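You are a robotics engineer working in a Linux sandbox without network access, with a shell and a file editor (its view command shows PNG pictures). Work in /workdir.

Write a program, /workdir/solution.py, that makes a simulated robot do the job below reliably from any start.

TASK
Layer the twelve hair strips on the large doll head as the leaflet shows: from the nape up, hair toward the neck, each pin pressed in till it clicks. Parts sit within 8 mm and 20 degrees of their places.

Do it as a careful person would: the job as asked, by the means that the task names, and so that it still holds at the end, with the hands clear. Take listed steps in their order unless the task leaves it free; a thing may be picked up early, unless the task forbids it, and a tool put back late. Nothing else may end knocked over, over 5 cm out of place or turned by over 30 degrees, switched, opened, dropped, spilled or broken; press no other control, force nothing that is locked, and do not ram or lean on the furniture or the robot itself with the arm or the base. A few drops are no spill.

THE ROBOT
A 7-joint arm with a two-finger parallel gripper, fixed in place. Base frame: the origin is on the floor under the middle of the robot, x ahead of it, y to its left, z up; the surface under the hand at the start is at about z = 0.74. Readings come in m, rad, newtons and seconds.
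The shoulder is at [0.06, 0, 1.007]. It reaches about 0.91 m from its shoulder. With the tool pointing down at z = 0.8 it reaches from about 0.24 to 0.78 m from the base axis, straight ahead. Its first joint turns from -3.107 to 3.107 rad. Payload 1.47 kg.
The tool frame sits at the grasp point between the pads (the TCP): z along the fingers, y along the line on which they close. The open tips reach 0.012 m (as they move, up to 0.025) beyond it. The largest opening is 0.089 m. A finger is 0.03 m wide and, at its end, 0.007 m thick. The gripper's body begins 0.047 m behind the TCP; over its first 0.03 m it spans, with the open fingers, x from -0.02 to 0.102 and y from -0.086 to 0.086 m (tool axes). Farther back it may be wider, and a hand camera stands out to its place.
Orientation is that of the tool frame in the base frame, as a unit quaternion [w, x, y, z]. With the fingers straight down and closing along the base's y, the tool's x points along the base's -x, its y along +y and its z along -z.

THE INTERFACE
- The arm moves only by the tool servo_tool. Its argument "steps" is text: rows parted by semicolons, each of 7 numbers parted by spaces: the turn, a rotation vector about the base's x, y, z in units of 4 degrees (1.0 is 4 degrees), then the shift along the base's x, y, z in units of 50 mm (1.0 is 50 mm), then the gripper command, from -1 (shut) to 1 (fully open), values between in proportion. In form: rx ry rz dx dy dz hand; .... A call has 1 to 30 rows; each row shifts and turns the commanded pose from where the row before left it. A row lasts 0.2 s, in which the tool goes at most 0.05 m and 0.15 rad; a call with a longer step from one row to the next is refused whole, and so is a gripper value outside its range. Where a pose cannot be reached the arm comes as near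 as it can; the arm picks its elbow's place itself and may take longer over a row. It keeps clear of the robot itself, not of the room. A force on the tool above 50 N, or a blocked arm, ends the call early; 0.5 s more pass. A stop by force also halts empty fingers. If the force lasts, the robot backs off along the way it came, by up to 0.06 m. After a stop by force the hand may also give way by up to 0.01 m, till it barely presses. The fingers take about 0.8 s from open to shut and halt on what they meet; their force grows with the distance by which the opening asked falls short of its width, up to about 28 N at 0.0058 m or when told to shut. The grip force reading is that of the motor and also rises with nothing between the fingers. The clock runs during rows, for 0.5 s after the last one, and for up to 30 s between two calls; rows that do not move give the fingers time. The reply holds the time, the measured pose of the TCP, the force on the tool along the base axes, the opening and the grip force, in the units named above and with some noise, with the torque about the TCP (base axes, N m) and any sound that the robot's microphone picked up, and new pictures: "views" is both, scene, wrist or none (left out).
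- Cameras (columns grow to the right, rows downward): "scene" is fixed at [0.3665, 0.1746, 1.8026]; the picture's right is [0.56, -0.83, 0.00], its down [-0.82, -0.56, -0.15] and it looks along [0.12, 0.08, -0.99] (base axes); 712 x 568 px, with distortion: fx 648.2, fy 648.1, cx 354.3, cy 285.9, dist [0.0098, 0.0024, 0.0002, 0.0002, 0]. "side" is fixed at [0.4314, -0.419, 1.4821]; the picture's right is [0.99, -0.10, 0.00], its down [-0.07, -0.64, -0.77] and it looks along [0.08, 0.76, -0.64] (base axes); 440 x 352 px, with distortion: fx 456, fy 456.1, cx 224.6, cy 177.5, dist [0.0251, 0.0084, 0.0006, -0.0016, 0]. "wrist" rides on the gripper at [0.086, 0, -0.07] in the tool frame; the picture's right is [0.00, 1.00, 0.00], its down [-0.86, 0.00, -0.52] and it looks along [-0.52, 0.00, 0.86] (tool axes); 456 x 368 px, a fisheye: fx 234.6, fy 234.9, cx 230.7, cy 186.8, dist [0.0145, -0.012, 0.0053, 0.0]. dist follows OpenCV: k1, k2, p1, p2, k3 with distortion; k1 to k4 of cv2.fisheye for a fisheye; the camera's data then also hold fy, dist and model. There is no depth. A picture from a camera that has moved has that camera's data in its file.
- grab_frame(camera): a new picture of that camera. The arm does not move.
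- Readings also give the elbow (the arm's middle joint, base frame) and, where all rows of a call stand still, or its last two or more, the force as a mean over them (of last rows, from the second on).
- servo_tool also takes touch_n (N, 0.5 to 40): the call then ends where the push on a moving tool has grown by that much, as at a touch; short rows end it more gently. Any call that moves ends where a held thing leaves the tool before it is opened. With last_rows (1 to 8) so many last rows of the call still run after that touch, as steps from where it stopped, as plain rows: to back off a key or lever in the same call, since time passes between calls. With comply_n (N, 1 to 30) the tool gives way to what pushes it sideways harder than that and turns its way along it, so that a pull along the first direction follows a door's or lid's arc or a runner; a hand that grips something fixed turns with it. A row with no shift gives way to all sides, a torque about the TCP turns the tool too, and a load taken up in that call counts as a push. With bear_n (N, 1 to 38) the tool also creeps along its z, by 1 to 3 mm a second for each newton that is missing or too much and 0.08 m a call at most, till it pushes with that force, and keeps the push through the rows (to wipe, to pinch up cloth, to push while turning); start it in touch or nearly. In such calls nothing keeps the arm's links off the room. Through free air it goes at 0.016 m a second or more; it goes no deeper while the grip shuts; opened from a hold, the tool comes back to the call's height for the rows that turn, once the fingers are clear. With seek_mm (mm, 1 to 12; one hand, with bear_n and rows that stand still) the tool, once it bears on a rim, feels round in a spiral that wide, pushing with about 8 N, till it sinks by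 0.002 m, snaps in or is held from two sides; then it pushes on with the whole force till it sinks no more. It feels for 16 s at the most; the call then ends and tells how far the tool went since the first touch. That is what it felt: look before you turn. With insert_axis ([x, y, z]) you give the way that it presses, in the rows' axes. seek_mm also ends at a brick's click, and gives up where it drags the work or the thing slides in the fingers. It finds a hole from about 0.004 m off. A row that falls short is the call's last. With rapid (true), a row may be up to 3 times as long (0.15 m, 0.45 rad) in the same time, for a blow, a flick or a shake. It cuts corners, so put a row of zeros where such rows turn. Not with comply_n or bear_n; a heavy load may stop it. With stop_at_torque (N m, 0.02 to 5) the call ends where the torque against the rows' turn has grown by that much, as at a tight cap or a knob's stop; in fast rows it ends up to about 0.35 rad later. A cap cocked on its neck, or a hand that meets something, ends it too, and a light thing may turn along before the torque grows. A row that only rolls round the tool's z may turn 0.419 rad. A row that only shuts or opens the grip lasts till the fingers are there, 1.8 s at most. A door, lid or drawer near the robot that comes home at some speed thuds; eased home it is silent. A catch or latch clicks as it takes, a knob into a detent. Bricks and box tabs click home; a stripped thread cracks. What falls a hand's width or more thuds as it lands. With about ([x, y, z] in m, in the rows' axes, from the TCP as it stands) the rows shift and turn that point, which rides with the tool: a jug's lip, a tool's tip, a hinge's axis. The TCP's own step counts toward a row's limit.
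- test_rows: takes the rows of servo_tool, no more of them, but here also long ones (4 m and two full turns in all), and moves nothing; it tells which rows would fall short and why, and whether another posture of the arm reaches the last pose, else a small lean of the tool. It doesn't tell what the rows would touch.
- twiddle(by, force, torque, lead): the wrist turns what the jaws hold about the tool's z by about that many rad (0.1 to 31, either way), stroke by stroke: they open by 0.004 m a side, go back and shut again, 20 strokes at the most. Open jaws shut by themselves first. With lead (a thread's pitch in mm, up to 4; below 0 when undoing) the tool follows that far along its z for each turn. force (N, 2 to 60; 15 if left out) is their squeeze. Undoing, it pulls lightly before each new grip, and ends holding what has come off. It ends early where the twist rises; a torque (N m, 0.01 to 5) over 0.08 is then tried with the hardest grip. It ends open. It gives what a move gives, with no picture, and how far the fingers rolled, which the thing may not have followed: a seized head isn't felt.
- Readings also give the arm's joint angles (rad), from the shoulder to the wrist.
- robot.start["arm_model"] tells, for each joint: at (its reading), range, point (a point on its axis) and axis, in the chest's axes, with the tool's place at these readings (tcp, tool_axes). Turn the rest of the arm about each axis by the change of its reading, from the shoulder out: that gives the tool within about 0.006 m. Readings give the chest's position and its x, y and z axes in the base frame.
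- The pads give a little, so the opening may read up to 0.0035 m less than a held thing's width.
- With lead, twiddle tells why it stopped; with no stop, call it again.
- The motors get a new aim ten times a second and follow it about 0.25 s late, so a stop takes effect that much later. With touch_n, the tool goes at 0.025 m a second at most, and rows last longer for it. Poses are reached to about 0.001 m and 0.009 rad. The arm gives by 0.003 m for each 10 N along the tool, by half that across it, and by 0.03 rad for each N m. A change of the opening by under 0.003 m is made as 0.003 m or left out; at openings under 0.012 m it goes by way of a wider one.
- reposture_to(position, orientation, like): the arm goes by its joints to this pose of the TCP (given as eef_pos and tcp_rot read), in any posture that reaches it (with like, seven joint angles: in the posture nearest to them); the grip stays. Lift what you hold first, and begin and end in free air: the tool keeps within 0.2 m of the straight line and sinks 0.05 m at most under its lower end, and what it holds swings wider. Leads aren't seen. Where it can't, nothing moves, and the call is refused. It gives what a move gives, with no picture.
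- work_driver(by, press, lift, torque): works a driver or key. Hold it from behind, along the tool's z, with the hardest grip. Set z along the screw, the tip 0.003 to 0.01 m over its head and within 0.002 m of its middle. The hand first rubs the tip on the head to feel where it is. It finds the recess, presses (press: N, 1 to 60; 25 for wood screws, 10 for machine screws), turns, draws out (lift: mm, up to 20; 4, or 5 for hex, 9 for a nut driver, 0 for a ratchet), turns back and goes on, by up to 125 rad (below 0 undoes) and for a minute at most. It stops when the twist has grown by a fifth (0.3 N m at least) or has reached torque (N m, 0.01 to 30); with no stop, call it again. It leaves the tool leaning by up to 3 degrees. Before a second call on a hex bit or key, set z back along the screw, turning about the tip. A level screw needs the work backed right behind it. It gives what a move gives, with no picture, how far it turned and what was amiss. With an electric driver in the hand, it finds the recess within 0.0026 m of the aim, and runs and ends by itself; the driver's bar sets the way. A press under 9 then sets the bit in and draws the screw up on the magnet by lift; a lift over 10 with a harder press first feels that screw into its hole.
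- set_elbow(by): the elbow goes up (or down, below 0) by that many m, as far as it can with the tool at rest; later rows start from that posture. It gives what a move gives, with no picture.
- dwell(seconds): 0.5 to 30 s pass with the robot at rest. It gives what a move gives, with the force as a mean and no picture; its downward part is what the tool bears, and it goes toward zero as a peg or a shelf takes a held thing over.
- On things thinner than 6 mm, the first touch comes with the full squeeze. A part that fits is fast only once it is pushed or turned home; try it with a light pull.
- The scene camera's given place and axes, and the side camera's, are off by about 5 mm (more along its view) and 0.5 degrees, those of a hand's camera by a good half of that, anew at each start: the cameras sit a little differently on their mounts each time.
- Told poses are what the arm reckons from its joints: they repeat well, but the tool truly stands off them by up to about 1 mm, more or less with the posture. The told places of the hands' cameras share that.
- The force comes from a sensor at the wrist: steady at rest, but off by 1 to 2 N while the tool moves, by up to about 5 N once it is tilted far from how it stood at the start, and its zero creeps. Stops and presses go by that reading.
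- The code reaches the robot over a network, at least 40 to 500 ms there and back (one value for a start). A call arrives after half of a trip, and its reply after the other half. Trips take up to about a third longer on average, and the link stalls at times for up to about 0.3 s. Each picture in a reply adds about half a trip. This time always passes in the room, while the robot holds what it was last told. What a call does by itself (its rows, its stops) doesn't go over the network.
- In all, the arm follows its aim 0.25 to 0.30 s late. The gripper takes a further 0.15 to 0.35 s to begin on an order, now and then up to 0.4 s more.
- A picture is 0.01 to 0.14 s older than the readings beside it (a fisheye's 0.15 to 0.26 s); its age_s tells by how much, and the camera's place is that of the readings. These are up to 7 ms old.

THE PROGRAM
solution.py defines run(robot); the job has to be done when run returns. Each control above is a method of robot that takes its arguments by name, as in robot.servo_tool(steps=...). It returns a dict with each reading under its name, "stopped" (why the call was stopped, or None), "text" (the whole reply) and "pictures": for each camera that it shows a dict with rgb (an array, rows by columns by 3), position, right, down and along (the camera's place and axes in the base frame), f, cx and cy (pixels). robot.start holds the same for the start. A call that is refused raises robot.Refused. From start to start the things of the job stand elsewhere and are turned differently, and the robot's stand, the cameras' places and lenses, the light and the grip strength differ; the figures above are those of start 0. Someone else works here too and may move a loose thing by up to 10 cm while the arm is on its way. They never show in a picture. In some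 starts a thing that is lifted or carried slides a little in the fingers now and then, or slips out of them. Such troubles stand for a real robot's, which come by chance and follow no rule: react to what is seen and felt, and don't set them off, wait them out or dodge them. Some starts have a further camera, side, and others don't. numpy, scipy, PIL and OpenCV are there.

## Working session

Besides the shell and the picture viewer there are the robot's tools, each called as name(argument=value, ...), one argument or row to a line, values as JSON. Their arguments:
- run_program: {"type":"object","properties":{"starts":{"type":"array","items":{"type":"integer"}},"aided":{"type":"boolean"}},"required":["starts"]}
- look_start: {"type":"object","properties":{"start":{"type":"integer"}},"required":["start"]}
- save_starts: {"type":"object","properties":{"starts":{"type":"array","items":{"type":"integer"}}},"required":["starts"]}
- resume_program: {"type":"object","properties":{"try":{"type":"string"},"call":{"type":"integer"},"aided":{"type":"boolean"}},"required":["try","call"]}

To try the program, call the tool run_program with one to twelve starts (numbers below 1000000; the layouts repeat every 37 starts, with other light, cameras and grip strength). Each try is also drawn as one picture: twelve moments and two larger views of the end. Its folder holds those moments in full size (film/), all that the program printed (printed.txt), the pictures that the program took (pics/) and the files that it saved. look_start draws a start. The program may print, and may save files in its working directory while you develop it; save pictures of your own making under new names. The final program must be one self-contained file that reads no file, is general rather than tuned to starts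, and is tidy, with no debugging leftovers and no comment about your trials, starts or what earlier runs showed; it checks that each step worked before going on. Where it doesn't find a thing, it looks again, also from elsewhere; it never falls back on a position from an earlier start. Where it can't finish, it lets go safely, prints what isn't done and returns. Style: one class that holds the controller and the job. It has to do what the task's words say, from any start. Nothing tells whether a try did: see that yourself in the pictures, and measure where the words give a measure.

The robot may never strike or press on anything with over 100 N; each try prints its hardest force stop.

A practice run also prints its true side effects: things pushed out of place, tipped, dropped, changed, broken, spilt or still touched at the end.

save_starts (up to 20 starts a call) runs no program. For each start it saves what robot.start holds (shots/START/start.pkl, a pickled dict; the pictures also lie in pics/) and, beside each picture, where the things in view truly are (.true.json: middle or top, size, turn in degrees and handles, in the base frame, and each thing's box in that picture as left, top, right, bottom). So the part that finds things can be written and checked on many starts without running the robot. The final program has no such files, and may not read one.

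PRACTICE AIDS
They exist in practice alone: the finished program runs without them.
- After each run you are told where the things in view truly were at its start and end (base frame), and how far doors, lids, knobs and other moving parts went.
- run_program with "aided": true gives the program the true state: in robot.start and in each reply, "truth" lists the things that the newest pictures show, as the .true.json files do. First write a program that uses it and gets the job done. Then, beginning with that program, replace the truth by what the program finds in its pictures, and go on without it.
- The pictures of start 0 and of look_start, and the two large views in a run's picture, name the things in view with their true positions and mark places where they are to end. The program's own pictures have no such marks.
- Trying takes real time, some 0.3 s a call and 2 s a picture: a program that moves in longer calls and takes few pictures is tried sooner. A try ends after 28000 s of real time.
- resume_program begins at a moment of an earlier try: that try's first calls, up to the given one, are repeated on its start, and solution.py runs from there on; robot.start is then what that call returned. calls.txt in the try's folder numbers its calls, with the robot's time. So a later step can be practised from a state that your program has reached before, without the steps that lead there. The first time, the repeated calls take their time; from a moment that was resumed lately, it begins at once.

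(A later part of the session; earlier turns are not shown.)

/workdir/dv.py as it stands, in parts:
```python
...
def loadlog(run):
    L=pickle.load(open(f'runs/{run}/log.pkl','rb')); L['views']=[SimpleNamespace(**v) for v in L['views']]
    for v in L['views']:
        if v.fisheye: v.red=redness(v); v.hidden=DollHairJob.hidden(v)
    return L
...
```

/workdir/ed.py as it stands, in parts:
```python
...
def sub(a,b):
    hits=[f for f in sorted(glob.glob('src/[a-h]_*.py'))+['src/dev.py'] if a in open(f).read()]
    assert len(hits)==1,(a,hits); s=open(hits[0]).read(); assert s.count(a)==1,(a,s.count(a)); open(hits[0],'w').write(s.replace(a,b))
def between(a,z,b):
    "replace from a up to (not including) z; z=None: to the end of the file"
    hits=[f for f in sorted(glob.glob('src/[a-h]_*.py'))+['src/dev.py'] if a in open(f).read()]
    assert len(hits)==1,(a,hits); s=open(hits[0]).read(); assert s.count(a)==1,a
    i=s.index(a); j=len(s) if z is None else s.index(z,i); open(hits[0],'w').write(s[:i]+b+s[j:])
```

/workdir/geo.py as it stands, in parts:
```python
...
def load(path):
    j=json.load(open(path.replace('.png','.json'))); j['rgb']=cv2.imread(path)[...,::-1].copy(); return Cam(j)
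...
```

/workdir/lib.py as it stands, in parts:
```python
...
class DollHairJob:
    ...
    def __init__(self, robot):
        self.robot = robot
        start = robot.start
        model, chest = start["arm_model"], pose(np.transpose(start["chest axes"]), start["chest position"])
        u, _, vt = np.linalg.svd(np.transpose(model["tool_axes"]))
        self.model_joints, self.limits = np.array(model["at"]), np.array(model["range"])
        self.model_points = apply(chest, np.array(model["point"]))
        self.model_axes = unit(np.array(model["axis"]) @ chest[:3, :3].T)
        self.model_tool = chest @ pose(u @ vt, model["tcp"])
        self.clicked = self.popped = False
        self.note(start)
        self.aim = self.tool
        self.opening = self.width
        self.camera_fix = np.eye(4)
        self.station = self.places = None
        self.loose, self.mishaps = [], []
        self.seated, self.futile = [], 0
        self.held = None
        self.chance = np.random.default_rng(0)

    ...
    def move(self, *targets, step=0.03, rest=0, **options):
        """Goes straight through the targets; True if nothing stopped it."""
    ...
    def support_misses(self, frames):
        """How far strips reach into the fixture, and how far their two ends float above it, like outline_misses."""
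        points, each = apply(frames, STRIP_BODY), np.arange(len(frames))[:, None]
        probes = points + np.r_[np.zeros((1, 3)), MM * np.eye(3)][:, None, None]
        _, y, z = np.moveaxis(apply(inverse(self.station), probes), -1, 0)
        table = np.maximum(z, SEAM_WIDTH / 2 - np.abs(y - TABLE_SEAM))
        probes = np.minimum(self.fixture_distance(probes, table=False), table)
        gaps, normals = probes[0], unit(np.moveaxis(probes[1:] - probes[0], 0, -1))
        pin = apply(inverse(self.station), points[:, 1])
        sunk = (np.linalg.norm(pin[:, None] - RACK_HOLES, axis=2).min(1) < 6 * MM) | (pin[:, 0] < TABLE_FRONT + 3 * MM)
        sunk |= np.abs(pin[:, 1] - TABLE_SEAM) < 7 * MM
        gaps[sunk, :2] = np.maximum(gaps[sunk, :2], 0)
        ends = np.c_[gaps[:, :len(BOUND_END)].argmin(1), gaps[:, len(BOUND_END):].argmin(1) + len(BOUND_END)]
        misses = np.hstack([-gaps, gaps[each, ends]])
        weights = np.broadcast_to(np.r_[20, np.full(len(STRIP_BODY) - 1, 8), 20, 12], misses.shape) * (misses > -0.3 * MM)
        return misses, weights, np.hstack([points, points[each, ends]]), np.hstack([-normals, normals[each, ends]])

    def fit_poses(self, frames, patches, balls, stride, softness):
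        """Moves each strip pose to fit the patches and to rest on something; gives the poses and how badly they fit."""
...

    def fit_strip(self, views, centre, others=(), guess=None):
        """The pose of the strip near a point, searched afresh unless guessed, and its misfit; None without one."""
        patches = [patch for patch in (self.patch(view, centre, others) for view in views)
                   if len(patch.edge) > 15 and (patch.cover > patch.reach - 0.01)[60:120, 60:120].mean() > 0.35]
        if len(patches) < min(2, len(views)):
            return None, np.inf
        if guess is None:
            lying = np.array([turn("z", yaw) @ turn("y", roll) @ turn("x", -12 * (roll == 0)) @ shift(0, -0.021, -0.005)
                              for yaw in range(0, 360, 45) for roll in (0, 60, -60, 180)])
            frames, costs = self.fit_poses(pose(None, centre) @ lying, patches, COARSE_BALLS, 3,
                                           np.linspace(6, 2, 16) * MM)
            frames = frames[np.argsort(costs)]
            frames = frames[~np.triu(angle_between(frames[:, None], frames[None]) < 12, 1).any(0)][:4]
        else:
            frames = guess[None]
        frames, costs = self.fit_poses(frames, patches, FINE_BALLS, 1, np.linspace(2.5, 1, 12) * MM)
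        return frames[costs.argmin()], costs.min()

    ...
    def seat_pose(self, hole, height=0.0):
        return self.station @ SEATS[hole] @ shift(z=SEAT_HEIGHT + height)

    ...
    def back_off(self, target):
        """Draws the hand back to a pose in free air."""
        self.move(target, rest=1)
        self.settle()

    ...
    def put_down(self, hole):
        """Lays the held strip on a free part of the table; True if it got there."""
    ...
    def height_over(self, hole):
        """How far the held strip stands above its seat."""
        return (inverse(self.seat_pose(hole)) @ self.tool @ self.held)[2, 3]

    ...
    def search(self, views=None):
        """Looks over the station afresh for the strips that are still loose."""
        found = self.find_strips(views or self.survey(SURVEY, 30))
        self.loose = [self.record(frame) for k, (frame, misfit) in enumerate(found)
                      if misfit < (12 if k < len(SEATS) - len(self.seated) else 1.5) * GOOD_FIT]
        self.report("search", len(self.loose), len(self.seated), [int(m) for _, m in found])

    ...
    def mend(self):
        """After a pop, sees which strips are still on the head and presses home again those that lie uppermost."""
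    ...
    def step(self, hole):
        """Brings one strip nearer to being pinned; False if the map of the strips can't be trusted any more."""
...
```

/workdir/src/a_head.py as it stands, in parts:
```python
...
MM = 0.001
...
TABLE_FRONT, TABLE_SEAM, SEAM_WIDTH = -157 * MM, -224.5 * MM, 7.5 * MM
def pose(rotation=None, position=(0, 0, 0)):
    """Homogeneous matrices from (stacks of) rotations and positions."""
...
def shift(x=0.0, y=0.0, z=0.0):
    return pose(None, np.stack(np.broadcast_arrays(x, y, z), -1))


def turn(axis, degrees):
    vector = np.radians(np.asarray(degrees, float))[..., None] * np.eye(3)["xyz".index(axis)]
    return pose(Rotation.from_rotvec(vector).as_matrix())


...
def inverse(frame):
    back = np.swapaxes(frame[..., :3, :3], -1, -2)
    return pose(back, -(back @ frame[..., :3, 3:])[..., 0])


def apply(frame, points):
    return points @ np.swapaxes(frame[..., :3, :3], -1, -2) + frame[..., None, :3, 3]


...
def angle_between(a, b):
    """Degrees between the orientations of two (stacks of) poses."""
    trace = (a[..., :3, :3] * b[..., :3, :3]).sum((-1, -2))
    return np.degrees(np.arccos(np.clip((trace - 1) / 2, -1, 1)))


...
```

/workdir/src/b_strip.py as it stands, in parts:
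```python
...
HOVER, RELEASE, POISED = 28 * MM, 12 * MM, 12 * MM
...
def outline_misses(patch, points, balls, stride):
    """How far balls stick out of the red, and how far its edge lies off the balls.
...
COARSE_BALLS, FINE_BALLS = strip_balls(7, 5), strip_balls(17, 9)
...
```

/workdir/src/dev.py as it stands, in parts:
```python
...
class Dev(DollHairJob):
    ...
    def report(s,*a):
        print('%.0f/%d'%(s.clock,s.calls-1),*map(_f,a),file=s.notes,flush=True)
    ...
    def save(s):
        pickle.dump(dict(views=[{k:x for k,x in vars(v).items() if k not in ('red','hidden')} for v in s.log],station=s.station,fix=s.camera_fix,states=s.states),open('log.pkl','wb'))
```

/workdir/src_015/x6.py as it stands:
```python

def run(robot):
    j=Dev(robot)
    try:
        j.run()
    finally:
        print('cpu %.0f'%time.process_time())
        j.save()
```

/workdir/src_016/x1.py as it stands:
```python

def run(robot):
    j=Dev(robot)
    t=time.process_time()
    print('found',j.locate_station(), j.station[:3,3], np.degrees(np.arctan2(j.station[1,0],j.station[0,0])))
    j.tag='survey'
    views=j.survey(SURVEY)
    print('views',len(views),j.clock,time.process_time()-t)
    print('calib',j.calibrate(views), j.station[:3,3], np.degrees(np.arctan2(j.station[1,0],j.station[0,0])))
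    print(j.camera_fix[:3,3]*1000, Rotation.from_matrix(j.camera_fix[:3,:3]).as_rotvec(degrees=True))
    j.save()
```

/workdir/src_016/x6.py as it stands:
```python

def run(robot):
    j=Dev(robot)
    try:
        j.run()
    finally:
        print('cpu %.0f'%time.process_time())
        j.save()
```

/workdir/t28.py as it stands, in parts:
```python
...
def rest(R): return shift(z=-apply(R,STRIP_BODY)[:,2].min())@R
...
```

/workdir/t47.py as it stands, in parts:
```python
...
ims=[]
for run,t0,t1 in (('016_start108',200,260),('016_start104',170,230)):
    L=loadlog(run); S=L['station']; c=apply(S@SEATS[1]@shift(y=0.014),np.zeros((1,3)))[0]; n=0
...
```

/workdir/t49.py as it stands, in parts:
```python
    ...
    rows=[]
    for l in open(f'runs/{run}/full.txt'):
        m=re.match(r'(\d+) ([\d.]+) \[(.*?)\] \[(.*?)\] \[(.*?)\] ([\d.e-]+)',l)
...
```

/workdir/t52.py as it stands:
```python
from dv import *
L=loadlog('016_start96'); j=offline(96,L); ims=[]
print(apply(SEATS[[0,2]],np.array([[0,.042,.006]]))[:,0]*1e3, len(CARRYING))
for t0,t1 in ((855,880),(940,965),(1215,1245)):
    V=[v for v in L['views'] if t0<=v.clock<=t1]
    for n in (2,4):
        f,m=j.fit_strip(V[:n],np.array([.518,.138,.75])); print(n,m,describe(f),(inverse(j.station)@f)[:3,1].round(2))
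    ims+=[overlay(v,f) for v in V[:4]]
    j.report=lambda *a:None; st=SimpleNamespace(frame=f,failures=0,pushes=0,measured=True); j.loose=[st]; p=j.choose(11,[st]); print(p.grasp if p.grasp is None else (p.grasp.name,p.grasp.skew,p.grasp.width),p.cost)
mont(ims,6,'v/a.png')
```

View /workdir/v/a.png

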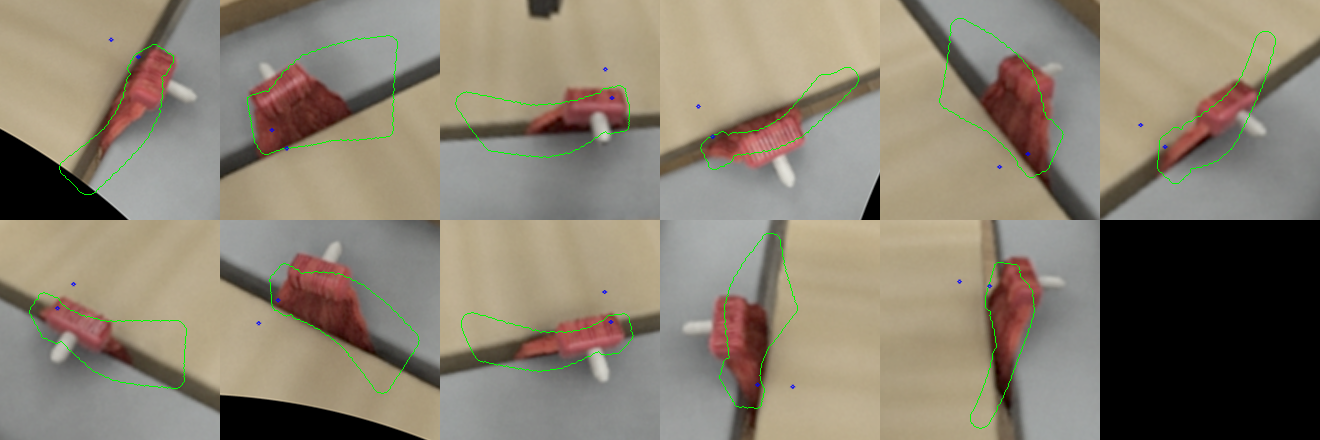

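```bash
cd /workdir; python - <<'EOF'
from ed import *
between("""        if guess is None:
            lying =""","""        frames, costs = self.fit_poses(frames, patches, FINE_BALLS""","""        frames, costs = self.fit_poses(self.first_guesses(centre), patches, COARSE_BALLS, 3, np.linspace(6, 2, 16) * MM)
        frames = frames[np.argsort(costs)]
        frames = frames[~np.triu(angle_between(frames[:, None], frames[None]) < 12, 1).any(0)][:4]
""")
sub('''    def fit_strip(self, views, centre, others=(), guess=None):
        """The pose of the strip near a point, searched afresh unless guessed, and its misfit; None without one."""''',
'''    def first_guesses(self, centre):
        """Poses that a strip near a point may have: lying any way up, or with its hair down the seam of the table."""
        guesses = [pose(None, centre) @ turn("z", yaw) @ turn("y", roll) @ turn("x", -12 * (roll == 0))
                   @ shift(0, -21 * MM, -5 * MM) for yaw in range(0, 360, 45) for roll in (0, 60, -60, 180)]
        x, y, _ = apply(inverse(self.station), centre[None])[0]
        if abs(y - TABLE_SEAM) < 20 * MM:
            guesses += [self.station @ shift(x, TABLE_SEAM) @ turn("z", yaw) @ turn("y", lean) @ turn("x", -90)
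                        @ shift(0, -20 * MM, -8 * MM) for yaw in (0, 180) for lean in (-30, 0, 30)]
        return np.array(guesses)

    def fit_strip(self, views, centre, others=()):
        """The pose of the strip near a point and its misfit; None without one."""''')
EOF
grep -n "guess=" src/*.py; ./mk.sh src/dev.py src/x6.py; OMP_NUM_THREADS=1 python t52.py
```

```text
[[-67.5611 -32.2003 120.6935]
 [-67.5611  32.2003 120.6935]] 13810
2 81.21815342319535 [516.1 135.0 730.6] yaw 49.0 tilt 77.7 [ 0.46 -0.21 -0.86]
4 94.30619296592255 [509.7 128.7 732.3] yaw 41.7 tilt 87.1 [-0.59 -0.03 -0.81]
None -0.01514166034789409
2 64.7496466658898 [515.4 134.2 728.6] yaw 48.5 tilt 77.4 [ 0.34 -0.21 -0.92]
4 79.05948900212559 [516.1 135.4 731.5] yaw 50.1 tilt 85.0 [ 0.54 -0.06 -0.84]
None -0.03688915770722746
2 76.34753923770721 [516.8 136.3 732.7] yaw 51.7 tilt 83.6 [ 0.6  -0.07 -0.8 ]
4 89.84224091597183 [516.1 135.8 731.5] yaw 52.1 tilt 81.0 [ 0.53 -0.12 -0.84]
(np.str_('end'), np.float64(28.0), np.float64(0.020616963020692988)) 9.14079252511598
```

View /workdir/v/a.png

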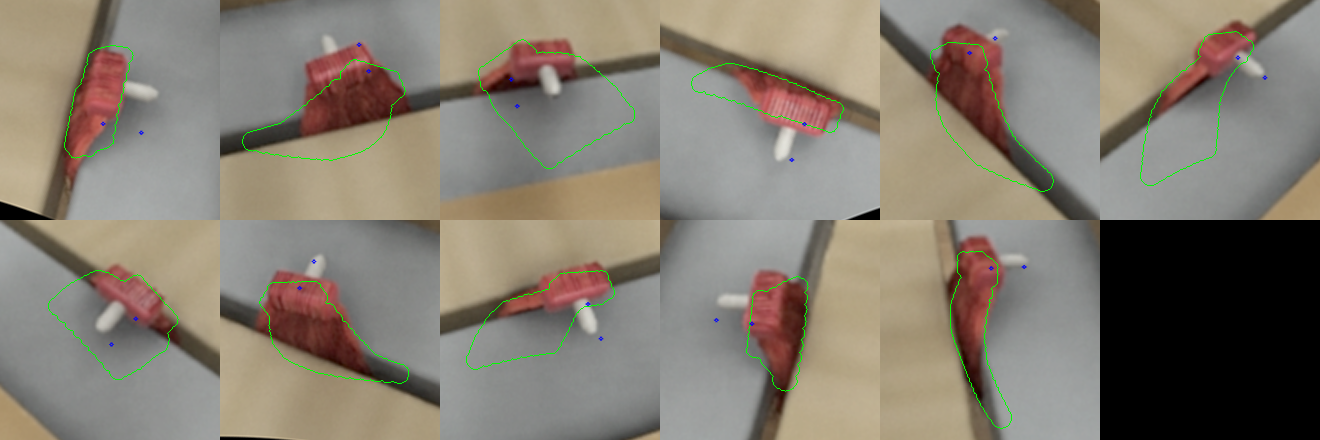

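```bash
cd /workdir; python - <<'EOF'
from ed import *
sub("""        return misses, weights, np.hstack([points, points[each, ends]])""","""        weights[z[0].min(1) < -12 * MM, -2:] = 0
        return misses, weights, np.hstack([points, points[each, ends]])""")
sub('''"""How far strips reach into the fixture, and how far their two ends float above it, like outline_misses."""''',
'''"""How far strips reach into the fixture, and how far their two ends float above it, like outline_misses.

        A pin may sink into a hole or hang over the edge; a strip that is wedged in the seam needs no other rest."""''')
EOF
./mk.sh src/dev.py src/x6.py; OMP_NUM_THREADS=1 python t52.py; cat t34.py
```

```text
[[-67.5611 -32.2003 120.6935]
 [-67.5611  32.2003 120.6935]] 13810
2 23.9870574205496 [514.0 134.1 735.2] yaw 39.8 tilt 85.7 [ 0.19 -0.09 -0.98]
4 26.688474948682703 [513.8 132.4 733.7] yaw 47.6 tilt 77.8 [ 0.15 -0.21 -0.97]
(np.str_('end'), np.float64(0.0), np.float64(0.0188)) 0.30054642885192967
2 14.481022415670884 [513.9 133.7 737.0] yaw 45.8 tilt 88.1 [ 0.07 -0.03 -1.  ]
4 17.10466872238507 [513.8 132.6 733.6] yaw 48.1 tilt 78.5 [ 0.17 -0.19 -0.97]
(np.str_('end'), np.float64(0.0), np.float64(0.0188)) 0.3600170017940903
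2 11.496873604948489 [514.0 133.1 733.9] yaw 48.0 tilt 79.7 [ 0.2  -0.17 -0.97]
4 12.187461899755245 [513.7 132.9 733.8] yaw 48.7 tilt 79.5 [ 0.18 -0.17 -0.97]
(np.str_('end'), np.float64(0.0), np.float64(0.0188)) 0.3891411749041717
from dv import *
import time,re
run=sys.argv[1]; st=int(run.split('start')[1]); L=loadlog(run); j=offline(st,L); lim=int(sys.argv[2]); skip=int(sys.argv[3]) if len(sys.argv)>3 else 0
S=[l.split() for l in open(f'runs/{run}/notes.txt') if ' search ' in l][skip:lim]
for s in S:
    call=int(s[0].split('/')[1]); V=[v for v in L['views'] if v.call<=call and v.fisheye][-8:]; j.seated=list(range(int(s[3]))); t0=time.process_time()
    F=j.find_strips(V); print(s[0],'was',s[2],'of',12-int(s[3]),'now',len(F),'%.0fs'%(time.process_time()-t0),' '.join('%d,%d t%d m%d;'%(*(apply(inverse(j.station)@f,STRIP_MIDDLE)[0,:2]*1e3),np.degrees(np.arccos(f[2,2])),m) for f,m in F),flush=True)
```

View /workdir/v/a.png

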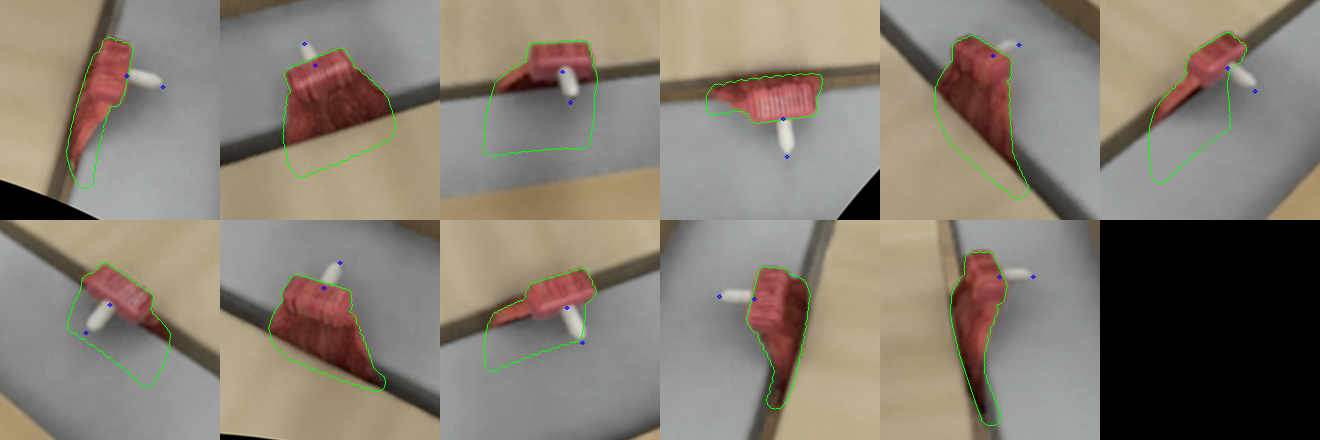

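```bash
cd /workdir; awk '$1>=92 && $1<=99' runs/016_start104/full.txt | cut -c1-150; cat > mkres.py <<'EOF'
from dv import *
out={}
for run,call,hole in (('016_start108',93,1),('016_start104',97,1)):
    L=pickle.load(open(f'runs/{run}/log.pkl','rb')); st=[s for s in L['states'] if s['call']<call][-1]
    held=[v['held'] for v in L['views'] if v['call']<call][-1]
    loose=sorted([s['frame'] for s in st['loose']],key=lambda f:np.linalg.norm(f[:3,3]-st['plan'][:3,3]))[1:]
    clock=float([l.split()[1] for l in open(f'runs/{run}/full.txt') if l.split()[0]==str(call)][0])
    s0=pickle.load(open(f'shots/{int(run.split("start")[1])%37}/start.pkl','rb'))
    out[clock]=dict(station=L['station'].tolist(),fix=L['fix'].tolist(),held=held.tolist(),loose=[f.tolist() for f in loose],seated=st['seated'],hole=hole,model=json.loads(json.dumps(s0['arm_model'],default=lambda a:a.tolist())))
open('src/x7.py','w').write('STATES=%r\n'%out+'''
def run(robot):
    S=STATES[min(STATES,key=lambda c:abs(c-robot.start['clock']))]; robot.start.setdefault('arm_model',S['model'])
    j=Dev(robot)
    try:
        j.station=np.array(S['station']); j.camera_fix=np.array(S['fix']); j.held=np.array(S['held']); j.seated=S['seated']; hole=S['hole']
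        j.loose=[SimpleNamespace(frame=np.array(f),measured=False,failures=0,pushes=0) for f in S['loose']]; j.opening=0; j.popped=True
        axis=j.seat_pose(hole)[:3,2]; over=j.seat_pose(hole,POISED)@inverse(j.held)
        for _ in range(8):
            j.move(pose(None,1.5*MM*axis)@j.aim,rest=1); j.report('pull',j.height_over(hole),j.force@j.seat_pose(hole)[:3,:3],j.width)
        j.back_off(over); j.put_down(hole); j.mend()
        while len(j.seated)<6 and j.clock<1200:
            j.mend()
            if not j.step(min(set(range(12))-set(j.seated))): j.search()
        j.popped=True; j.mend()
    finally: j.save()
''')
EOF
python mkres.py; ./mk.sh src/dev.py src/x7.py; (for r in runs/015* runs/016*; do OMP_NUM_THREADS=1 python t34.py $(basename $r) 1; done > reg.txt 2>&1 &)
```

```text
93 182.6 [0.4825 0.2669 0.9202] [0.53, 0.01, 0.01, 2.25, 0.09, 0.65, -0.3] [-0.6  0.   0. ] 0.0179 stopped in row 7: the force on the tool changed by 
94 199.9 [0.4853 0.2709 0.9144] [0.52, 0.06, 0.03, 2.18, 0.04, 0.72, -0.31] [-3.19 -2.93  6.63] 0.0179 
95 201.3 [0.4856 0.2709 0.9143] [0.52, 0.06, 0.03, 2.18, 0.04, 0.72, -0.31] [-14.2  -7.2   7.9] 0.0179 
96 202.6 [0.4853 0.2714 0.9132] [0.52, 0.07, 0.03, 2.18, 0.04, 0.72, -0.31] [-17.1  -7.7  10.7] 0.0179 
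97 203.8 [0.4852 0.2714 0.9131] [0.52, 0.06, 0.04, 2.18, 0.04, 0.72, -0.31] [-13.8  -5.1   6.8] 0.0179 
98 206.0 [0.4852 0.2714 0.9131] [0.52, 0.06, 0.03, 2.19, 0.04, 0.71, -0.31] [-0.87 -0.08 -0.05] 0.0247 
99 207.1 [0.4865 0.2685 0.9404] [0.52, 0.01, 0.03, 2.17, 0.04, 0.76, -0.32] [-0.5 -0.4 -0.4] 0.0247 
```

resume_program(
  try="016_start108",
  call=93,
)

```text
start 108: the program ran to its end; ended at 1243 s after 545 calls; force stops 0; side effects: none; picture: runs/017_start108/film.png
truly, at the start (base frame, m): pinned hair strip middle [0.606, 0.064, 0.744], turned -62.0 degrees; pinned hair strip middle [0.462, 0.04, 0.748], turned -46.0 degrees; pinned hair strip middle [0.643, -0.093, 0.744], turned 67.0 degrees; pinned hair strip middle [0.329, -0.081, 0.744], turned -63.0 degrees; pinned hair strip middle [0.324, 0.061, 0.744], turned -165.0 degrees; pinned hair strip middle [0.414, -0.053, 0.751], turned 179.0 degrees; pinned hair strip middle [0.502, -0.338, 0.751], turned 150.0 degrees; pinned hair strip middle [0.351, -0.328, 0.749], turned 157.0 degrees; pinned hair strip middle [0.488, -0.235, 0.744], turned -166.0 degrees; pinned hair strip middle [0.549, -0.086, 0.744], turned -105.0 degrees; pinned hair strip middle [0.332, -0.16, 0.748], turned -162.0 degrees; pinned hair strip middle [0.579, -0.183, 0.744], turned 36.0 degrees; leaflet middle [0.796, -0.152, 0.873], turned -90.0 degrees; cracked eye middle [0.45, -0.49, 0.757], turned -90.0 degrees
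truly, at the end (base frame, m): pinned hair strip middle [0.432, -0.12, 0.881], turned -100.0 degrees; pinned hair strip middle [0.462, 0.04, 0.748], turned -46.0 degrees; pinned hair strip middle [0.412, -0.152, 0.876], turned -90.0 degrees; pinned hair strip middle [0.329, -0.081, 0.744], turned -63.0 degrees; pinned hair strip middle [0.414, -0.121, 0.869], turned -104.0 degrees; pinned hair strip middle [0.414, -0.053, 0.751], turned 179.0 degrees; pinned hair strip middle [0.378, -0.231, 0.751], turned -5.0 degrees; pinned hair strip middle [0.351, -0.328, 0.749], turned 157.0 degrees; pinned hair strip middle [0.488, -0.235, 0.744], turned -166.0 degrees; pinned hair strip middle [0.429, -0.151, 0.888], turned -91.0 degrees; pinned hair strip middle [0.332, -0.16, 0.748], turned -162.0 degrees; pinned hair strip middle [0.443, -0.198, 0.876], turned -25.0 degrees; lace card middle [0.495, 0.122, 0.748], turned 3.0 degrees; doll eye box middle [0.385, 0.12, 0.748], turned -6.0 degrees; doll hairbrush middle [0.621, 0.12, 0.748], turned -2.0 degrees; leaflet middle [0.796, -0.152, 0.873], turned -90.0 degrees
truly, parts that move: teal mailer right inner wall turns from 90 (shut) to 0 (open) degrees: 0 at the start, 0 to 0 on the way, 0 at the end; teal mailer right front ear turns from 90 (shut) to 0 (open) degrees: -0 at the start, -0 to -0 on the way, -0 at the end; teal mailer right wall top turns from 90 (shut) to 0 (open) degrees: 0 at the start, 0 to 0 on the way, 0 at the end
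```

resume_program(
  try="016_start104",
  call=97,
)

```text
start 104: the program ran to its end; ended at 888 s after 440 calls; force stops 0; side effects: none; picture: runs/018_start104/film.png
truly, at the start (base frame, m): pinned hair strip middle [0.62, 0.282, 0.744], turned -56.0 degrees; pinned hair strip middle [0.501, 0.538, 0.751], turned 9.0 degrees; pinned hair strip middle [0.402, 0.326, 0.748], turned -22.0 degrees; pinned hair strip middle [0.28, 0.365, 0.744], turned -26.0 degrees; pinned hair strip middle [0.412, 0.189, 0.747], turned -171.0 degrees; pinned hair strip middle [0.643, 0.375, 0.744], turned 161.0 degrees; pinned hair strip middle [0.488, 0.398, 0.744], turned 115.0 degrees; pinned hair strip middle [0.557, 0.366, 0.744], turned 69.0 degrees; pinned hair strip middle [0.524, 0.093, 0.744], turned -142.0 degrees; pinned hair strip middle [0.606, 0.437, 0.744], turned 120.0 degrees; pinned hair strip middle [0.708, 0.175, 0.74], turned 137.0 degrees; pinned hair strip middle [0.56, 0.204, 0.751], turned 36.0 degrees; doll eye box middle [0.258, 0.428, 0.748], turned 39.0 degrees; teal mailer right front ear middle [0.117, 0.56, 0.741], turned to -0.0 degrees (shut 90.0, open 0.0)
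truly, at the end (base frame, m): pinned hair strip middle [0.62, 0.282, 0.744], turned -56.0 degrees; pinned hair strip middle [0.506, 0.246, 0.881], turned -37.0 degrees; pinned hair strip middle [0.402, 0.326, 0.748], turned -22.0 degrees; pinned hair strip middle [0.461, 0.291, 0.881], turned -56.0 degrees; pinned hair strip middle [0.412, 0.189, 0.747], turned -171.0 degrees; pinned hair strip middle [0.493, 0.234, 0.868], turned -29.0 degrees; pinned hair strip middle [0.488, 0.398, 0.744], turned 115.0 degrees; pinned hair strip middle [0.557, 0.366, 0.744], turned 69.0 degrees; pinned hair strip middle [0.482, 0.267, 0.889], turned -45.0 degrees; pinned hair strip middle [0.469, 0.254, 0.876], turned -44.0 degrees; pinned hair strip middle [0.449, 0.278, 0.869], turned -59.0 degrees; pinned hair strip middle [0.56, 0.204, 0.751], turned 36.0 degrees; lace card middle [0.334, 0.507, 0.748], turned 48.0 degrees; doll eye box middle [0.258, 0.428, 0.748], turned 39.0 degrees; doll hairbrush middle [0.425, 0.595, 0.748], turned 43.0 degrees; leaflet middle [0.741, 0.526, 0.873], turned -45.0 degrees
truly, parts that move: teal mailer right front ear turns from 90 (shut) to 0 (open) degrees: -0 at the start, -0 to -0 on the way, -0 at the end; teal mailer right inner wall turns from 90 (shut) to 0 (open) degrees: 0 at the start, 0 to 0 on the way, 0 at the end; teal mailer right wall top turns from 90 (shut) to 0 (open) degrees: 0 at the start, 0 to 0 on the way, 0 at the end
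```

```bash
cd /workdir; for r in 017_start108 018_start104; do grep -v "inspect 2 [0-4][0-9]\.\|in hand\|grip pinning 18.0mm 1[78]\| put " runs/$r/notes.txt | cut -c1-150 | head -90; echo; done; cat reg.txt | awk '{print $3,$7,$8}' | tr '\n' ';'
```

```text
227/0     heard: pop
228/1 pull 0.5mm [-98.6mm -3.4 -0.6] 17.8mm
230/2 pull 1.7mm [-0.7 -4.2 -1.1] 17.8mm
231/3 pull 3.5mm [0.5 -2.8 0.4] 17.8mm
232/4 pull 4.9mm [0.3 -1.7 -0.2] 17.8mm
234/5 pull 6.4mm [-0.1 -0.1 41.3mm] 17.8mm
236/6 pull 7.4mm [-0.1 88.3mm 46.9mm] 17.8mm
237/7 pull 8.9mm [0.2 0.3 -82.7mm] 17.8mm
238/8 pull 10.8mm [-0.3 0.4 -0.3] 17.8mm
290/37 review [0, 21, 0, 18, 27, 18, 18, 27, 27, 0, 27, 0] [0, 21, 0, 18, 27, 18, 18, 27, 27, 0, 27, 0]
309/46     heard: pop
309/46 again 0 18.5mm [-25.3mm -0.6 1.7]
317/51 press 1.7mm [5.0 0.6 18.0] snap
344/67 review [0, 21, 0, 18, 27, 18, 18, 27, 27, 0, 27, 0] [0, 21, 0, 18, 27, 18, 18, 27, 27, 0, 27, 0]
362/75 again 0 17.8mm [-0.5 -0.6 -0.3]
377/84 press -4.0mm [6.7 1.9 23.6] NO CLICK
380/86     heard: pop, thud
402/99 review [0, 21, 0, 18, 27, 18, 18, 27, 27, 0, 27, 0] [0, 21, 0, 18, 27, 18, 18, 27, 27, 0, 27, 0]
424/110 again 0 0.0mm [-0.3 -81.3mm -0.3]
442/121 press -3.9mm [12.3 4.5 32.2] NO CLICK
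477/140 PIN 1 at [163, 31, 4] hair -30 tilt 18 fails 0 hand 11,1 cost 0.3 lean -7
522/162 touch 5.9mm [0.1 -0.9 0.6]
532/163    STOP stopped in row 3: it sank and bears again, or is held from two sides; the commanded pose is now the measured one [-3.1 0.2 6.4] 17.8mm
532/163 seek -0.9mm ['the tool went since the first touch: [0.0016, 0.0008, -0.0009]']
532/163 press -0.9mm [8.9mm -1.2 7.5] snap
558/177 PIN 2 at [-136, 213, 4] hair 105 tilt 18 fails 0 hand 11,1 cost 1.3 lean -7
591/191 touch 0.1mm [-0.5 67.7mm 0.3]
596/194 press -1.5mm [-1.8 2.3 14.3] snap
622/207 PIN 3 at [119, -32, 4] hair -55 tilt 18 fails 0 hand 25,0 cost 0.1 lean 7
658/223 touch 0.8mm [-0.4 0.5 1.3]
668/229 press -0.4mm [7.1 4.0 18.5] snap
698/246 PIN 4 at [89, 65, 4] hair 165 tilt 18 fails 0 hand 4,1 cost 1.6 lean -14
739/267 touch 0.5mm [-0.7 -0.4 0.5]
747/272 press -1.1mm [2.3 5.9 20.1] snap
774/287 CARRY at [146, 215, 4] hair -152 tilt 18 fails 0 hand -5,1 cost 2.5 hair skew 0
792/295 grip hair 26.6mm 26.2mm
829/316 PIN 5 at [181, -44, 4] hair -89 tilt 18 fails 0 hand 18,-1 cost 0.1 lean 0
872/336 touch -0.4mm [-46.7mm -1.0 0.2]
880/341 press -1.7mm [-0.8 5.6 19.5] snap
905/355 review [0, 27, 0, 27, 27, 27, 27, 27, 27, 9, 27, 9] [0, 0, 0, 0, 0, 0, 27, 27, 27, 9, 27, 9]
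924/364 again 3 17.8mm [-0.9 0.4 0.2]
942/375 press -4.0mm [6.0 4.8 27.4] NO CLICK
943/376     heard: pop
958/384 again 4 17.8mm [-1.3 -0.3 -47.6mm]
971/392 press -4.0mm [1.6 4.9 22.2] NO CLICK
991/403 again 5 17.8mm [0.5 -0.2 0.3]
1006/412 press -4.2mm [57.6mm 6.6 24.4] NO CLICK
1007/413     heard: pop
1034/428 review [0, 27, 0, 27, 27, 27, 27, 27, 27, 9, 27, 9] [0, 0, 0, 0, 0, 0, 27, 27, 27, 9, 27, 9]
1053/437 again 3 17.8mm [-1.3 -46.6mm 0.4]
1069/447 press -4.1mm [5.8 4.5 24.1] NO CLICK
1071/448     heard: pop
1086/456 again 4 17.8mm [0.4 76.7mm 0.4]
1101/465 press -4.0mm [4.2 7.7 26.5] NO CLICK
1120/476 again 5 17.8mm [0.3 -34.7mm -0.3]
1135/485 press -4.1mm [-1.1 7.3 25.3] NO CLICK
1164/501 review [0, 27, 0, 27, 27, 27, 27, 27, 27, 9, 27, 9] [0, 0, 0, 0, 0, 0, 27, 27, 27, 9, 27, 9]
1190/514 again 4 17.8mm [0.2 99.7mm -0.1]
1205/523 press -4.2mm [6.2 7.6 25.0] NO CLICK
1206/524     heard: pop
1221/532 again 5 17.8mm [-0.2 0.3 0.1]
1236/541 press -4.3mm [-3.3 8.2 27.3] NO CLICK
1238/542     heard: pop

205/1 pull -1.1mm [5.9 8.6 10.3] 17.9mm
206/2 pull -1.1mm [6.4 7.6 5.5] 17.9mm
207/3 pull -1.0mm [4.7 6.4 2.0] 17.9mm
208/4 pull -1.0mm [4.4 6.2 29.7mm] 17.9mm
210/5 pull -0.9mm [3.7 3.8 -6.4] 17.9mm
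211/6 pull -0.9mm [4.3 2.9 -9.5] 17.9mm
212/7     heard: pop
212/7 pull 6.0mm [3.0 3.4 1.0] 17.9mm
213/8 pull 7.7mm [0.2 0.7 -54.4mm] 17.9mm
257/38 review [0, 18, 0, 18, 27, 18, 18, 27, 18, 0, 27, 0] [0, 18, 0, 18, 27, 18, 18, 27, 18, 0, 27, 0]
272/46 again 0 18.2mm [-68.6mm 0.3 0.3]
279/51 press -0.4mm [5.3 3.3 16.8] snap
302/63 PIN 1 at [149, 61, 4] hair -30 tilt 18 fails 0 hand 11,-1 cost 0.5 lean -7
337/81 touch 4.3mm [1.0 -0.6 0.2]
345/87 press -1.0mm [3.0 1.8 15.8] snap
369/100 PIN 2 at [64, -225, -1] hair 2 tilt 5 fails 0 hand 5,-2 cost 1.7 lean -0
408/120 touch 4.1mm [0.3 84.0mm -0.2]
416/126 press -2.0mm [-1.7 4.2 14.0] snap
437/139 PIN 3 at [174, 178, 11] hair -126 tilt 2 fails 0 hand 13,2 cost 0.8 lean 14
467/156 touch 0.9mm [-0.4 0.2 0.7]
475/162 press -0.7mm [6.6 7.6 17.5] snap
499/177 PIN 4 at [-123, -153, 4] hair 83 tilt 17 fails 0 hand 10,-2 cost 1.4 lean -7
524/189 touch 1.9mm [0.2mm -0.3 -0.7]
530/194 press -1.2mm [1.8 1.6 12.3] snap
551/208 PIN 5 at [-104, 212, 4] hair -161 tilt 18 fails 0 hand 18,-0 cost 2.5 lean 0
577/222 touch 2.7mm [1.1 -1.5 -1.3]
586/229 press -1.2mm [-0.9 5.4 16.4] snap
605/242 review [0, 27, 0, 18, 27, 27, 27, 27, 27, 9, 27, 9] [0, 0, 0, 0, 0, 0, 27, 27, 27, 9, 27, 9]
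616/247 again 3 17.9mm [-0.5 -0.2 0.2]
629/257 press -4.2mm [6.9 5.1 20.9] NO CLICK
644/267 again 4 17.9mm [0.6 -0.1 69.0mm]
657/277 press -4.6mm [4.5 6.1 22.6] NO CLICK
658/278     heard: pop
672/288 again 5 17.9mm [1.3 -0.4 0.3]
686/298 press -4.3mm [-2.7 9.2 23.9] NO CLICK
687/299     heard: pop
707/313 review [0, 27, 0, 18, 27, 27, 27, 27, 27, 9, 27, 9] [0, 0, 0, 0, 0, 0, 27, 27, 27, 9, 27, 9]
718/318 again 3 17.9mm [-0.2 -0.4 42.7mm]
731/328 press -4.5mm [7.6 5.2 21.3] NO CLICK
744/337 again 4 17.9mm [42.3mm 0.2 -71.5mm]
751/342 press 0.2mm [2.1 7.9 15.4] snap
767/354 again 5 17.9mm [-0.3 -0.1 0.3]
780/364 press -4.2mm [-5.1 7.2 23.0] NO CLICK
781/365     heard: pop
800/378 review [0, 27, 0, 18, 27, 18, 27, 27, 27, 9, 27, 9] [0, 0, 0, 0, 0, 0, 27, 27, 27, 9, 27, 9]
813/385 again 3 17.9mm [-0.9 -0.4 23.9mm]
826/395 press -4.9mm [7.8 5.9 21.8] NO CLICK
839/404 again 4 17.9mm [0.3 -26.0mm 25.9mm]
852/413 press -4.0mm [4.2 7.2 21.0] NO CLICK
869/426 again 5 17.9mm [1.0 -0.5 0.2]
883/436 press -4.0mm [-2.2 8.5 22.6] NO CLICK
884/437     heard: pop

12 12 14s;12 12 14s;12 12 12s;12 12 15s;12 12 10s;12 12 9s;12 12 9s;12 12 8s;12 12 9s;12 12 9s;12 12 8s;12 12 9s;12 12 9s;12 12 10s;12 12 8s;12 12 8s;12 12 10s;12 12 9s;12 12 8s;12 12 9s;12 12 13s;12 12 11s;12 12 14s;12 12 11s;
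```

```bash
cd /workdir; ls; wc -l src/*.py; cat mk.sh
```

```text
base.py
body.py
crop.py
dv.py
ed.py
ev.sh
fit0.pkl
fit1.pkl
fl.sh
geo.py
he1.pkl
heads.pkl
lay.pkl
lay.py
lib.py
mk.sh
mkres.py
ml.py
mont.py
o1.txt
o2.txt
p_even.txt
p_odd.txt
pics
reg.txt
res0.pkl
res1.pkl
runs
shots
sol_014.py
sol_015.py
sol_016.py
solution.py
src
src_013
src_014
src_015
src_016
start0
t1.py
t10.py
t11.py
t12.py
t13.py
t14.py
t15.py
t16.py
t17.py
t18.py
t19.py
t2.py
t20.py
t21.py
t22.py
t23.py
t24.py
t25.py
t26.py
t27.py
t28.py
t29.py
t3.py
t30.py
t31.py
t32.py
t33.py
t34.py
t35.py
t36.py
t37.py
t38.py
t39.py
t4.py
t40.py
t41.py
t42.py
t43.py
t44.py
t45.py
t46.py
t47.py
t48.py
t49.py
t5.py
t50.py
t51.py
t52.py
t6.py
t7.py
t8.py
t9.py
v
   227 src/a_head.py
   222 src/b_strip.py
   277 src/c_arm.py
   142 src/d_station.py
    43 src/dev.py
   230 src/e_strips.py
   210 src/f_plan.py
   161 src/g_hand.py
   129 src/h_job.py
    11 src/x1.py
    20 src/x2.py
    25 src/x3.py
    34 src/x4.py
    19 src/x5.py
     8 src/x6.py
    17 src/x7.py
  1775 total
#!/bin/bash
cd /workdir; cat src/[a-y]_*.py > lib.py; cat lib.py "$@" > solution.py
```

```bash
cd /workdir; cat src/g_hand.py
```

```text
    # ---------------------------------------------------------------- handling strips

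    def holding(self):
        return self.held is not None and self.opening == 0 and self.width > 0.7 * MM

    def back_off(self, target):
        """Draws the hand back to a pose in free air."""
        self.move(target, rest=1)
        self.settle()

    def feel_to(self, target, step=4 * MM):
        """Goes gently to a pose; True unless something holds the hand up short of it."""
        for _ in range(2):
            if self.move(target, step=step, rest=1, touch_n=3.5) or np.linalg.norm((self.tool - target)[:3, 3]) < 1.5 * MM:
                return True
            step /= 2
        return False

    def pick(self, plan):
        """Takes up a strip; True if it is in the hand."""
        strip, grasp = plan.strip, plan.grasp
        tool = strip.frame @ grasp.tool
        hover = tool @ shift(z=-HOVER)
        self.set_opening(plan.opening)
        if not self.go(hover):
            return False
        self.settle()
        strip.measured = False
        if self.feel_to(tool):
            self.set_opening(0)
            self.report("grip", grasp.name, grasp.width, self.width)
            self.held = inverse(grasp.tool)
            if self.holding() and self.move(self.lift(strip.frame) @ self.aim, step=4 * MM, rest=1) and self.holding():
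                self.loose = [other for other in self.loose if other is not strip]
                return True
            self.held = None
            self.set_opening(plan.opening)
        else:
            self.report("pick blocked", (inverse(tool) @ self.tool)[:3, 3], self.force)
        self.back_off(hover)
        return False

    def put_down(self, hole):
        """Lays the held strip on a free part of the table; True if it got there."""
        ways = [laying(inverse(self.held)[None], np.array([self.width]), *put) for put in PUTS]
        for _, way in sorted({round(way.poor[0], 3): way for way in ways}.items()):
            for tool, rest in self.best_puts(hole, way)[:16:3]:
                if not self.holding():
                    return False
                if self.go(shift(z=HOVER) @ tool) and self.holding():
                    if self.move(shift(z=8 * MM) @ tool, step=4 * MM, touch_n=5):
                        self.move(tool, step=2 * MM, touch_n=3)
                    self.report("put", self.tool @ self.held, (self.tool - tool)[2, 3], "pitch %.0f fall %.0f" % (np.degrees(np.arcsin(self.tool[2, 0])), 1e3 * apply(self.tool @ self.held, STRIP_BODY)[:, 2].min() - 740), rest)
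                    self.held = None
                    self.set_opening(way.openings[0])
                    self.back_off(self.aim @ shift(z=-HOVER))
                    self.loose.append(SimpleNamespace(frame=rest, measured=False, failures=0, pushes=0))
                    return True
        return False

    def let_go(self):
        """The last resort: lowers the held strip till it touches something, and opens the hand."""
        self.move(shift(z=TABLE_Z - self.aim[2, 3]) @ self.aim, step=4 * MM, touch_n=3)
        self.held = None
        self.set_opening(self.width + RELEASE)
        self.back_off(self.aim @ shift(z=-HOVER))

    def height_over(self, hole):
        """How far the held strip stands above its seat."""
        return (inverse(self.seat_pose(hole)) @ self.tool @ self.held)[2, 3]

    def press(self, hole, free):
        """Pushes the held strip down its hole till it clicks or the force is up, then eases off."""
        axis = self.seat_pose(hole)[:3, 2]
        while not self.clicked and (self.force - free) @ axis < 30 and self.height_over(hole) > -4 * MM:
            self.move(pose(None, -2 * MM * axis) @ self.aim, step=MM, rest=1)
        self.report("press", self.height_over(hole), (self.force - free) @ self.seat_pose(hole)[:3, :3], "snap" if self.clicked else "NO CLICK")
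        self.move(pose(None, ((self.tool - self.aim)[:3, 3] @ axis) * axis) @ self.aim, rest=1)

    def leave_seated(self, hole):
        self.held = None
        self.set_opening(25 * MM)
        self.back_off(self.aim @ shift(z=-HOVER))
        self.seated.append(hole)

    def pin(self, hole):
        """Presses the held strip's pin into a hole; True if it clicked and was left there."""
        grasp, axis = inverse(self.held), self.seat_pose(hole)[:3, 2]
        overs = np.array([self.seat_pose(hole, height) @ grasp for height in (0.06, 0.04, 0.022, POISED)])
        if not any(self.holding() and self.go(over) for over in overs[self.solve(overs)[1]]):
            return False
        if not (self.move(overs[-1], step=5 * MM, rest=1, touch_n=10) and self.holding()):
            return False
        self.settle()
        if self.futile < 3 and self.has_slid():
            return False
        self.clicked, free = False, self.force
        self.move(self.seat_pose(hole, -4 * MM) @ grasp, step=1.2 * MM, touch_n=3)
        self.report("touch", self.height_over(hole), (self.force - free) @ self.seat_pose(hole)[:3, :3])
        if self.height_over(hole) > 5 * MM:
            self.move(self.aim, rest=2, bear_n=12, seek_mm=4, insert_axis=(-axis).tolist())
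            self.report("seek", self.height_over(hole), [l for l in self.reply["text"].splitlines() if "since" in l])
            self.aim = self.tool
        self.press(hole, free)
        # A pop means that this strip has levered another loose, which has to be pressed home first.
        if not self.clicked or (self.popped and self.futile < 8):
            self.move(pose(None, POISED * axis) @ self.aim, step=1.5 * MM, rest=1)
            self.report("drawn out", self.height_over(hole), self.force - free, self.width)
            if self.holding() or not self.clicked:
                self.back_off(overs[-1])
                return False
        self.leave_seated(hole)
        return True

    def press_again(self, hole):
        """Takes a seated strip by its bound end and presses it home, in case it is loose in its hole."""
        self.seated.remove(hole)
        costs = self.seating_costs(hole)
        self.seated.append(hole)
        grasp = PINNING.tool[costs.argmin()]
        tool = self.seat_pose(hole, 1.5 * MM) @ grasp
        self.set_opening(25 * MM)
        if not (np.isfinite(costs.min()) and self.go(tool @ shift(z=-HOVER))):
            return
        self.settle()
        self.seated.remove(hole)
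        self.clicked, free = False, self.force
        if self.feel_to(tool):
            self.set_opening(0)
            self.held = inverse(grasp)
            self.report("again", hole, self.width, (self.force - free) @ self.seat_pose(hole)[:3, :3])
            self.press(hole, free)
        self.leave_seated(hole)

    def push(self, plan):
        """Pushes a strip along with the shut fingers, their tips just clear of what they felt under them.

        True if it went a good part of the way."""
        hover, way = plan.start @ shift(z=-HOVER), pose(None, (plan.end - plan.start)[:3, 3])
        self.set_opening(0)
        if not self.go(hover):
            return False
        self.settle()
        plan.strip.measured = False
        if self.move(shift(z=3 * MM) @ plan.start, step=4 * MM, touch_n=4):
            self.move(shift(z=-4 * MM) @ plan.start, step=MM, touch_n=3)
        height = (self.tool - plan.start)[2, 3]
        self.report("push down", height)
        done = height < 4 * MM
        if done:
            self.aim = self.tool
            start = shift(z=max(height, -2.5 * MM) + 1.2 * MM) @ plan.start
            self.move(start)
            self.move(way @ start, step=4 * MM, rest=1, touch_n=6)
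            done = np.linalg.norm((self.tool - start)[:3, 3]) > min(25 * MM, 0.7 * np.linalg.norm(way[:3, 3]))
            self.report("pushed", (self.tool - start)[:3, 3], self.force)
            plan.strip.frame = pose(None, 0.7 * (self.tool - start)[:3, 3] * [1, 1, 0]) @ plan.strip.frame
            self.move(pose(None, -2 * MM * unit(way[:3, 3])) @ self.aim)
        self.back_off(self.aim @ shift(z=-HOVER))
        return done
```

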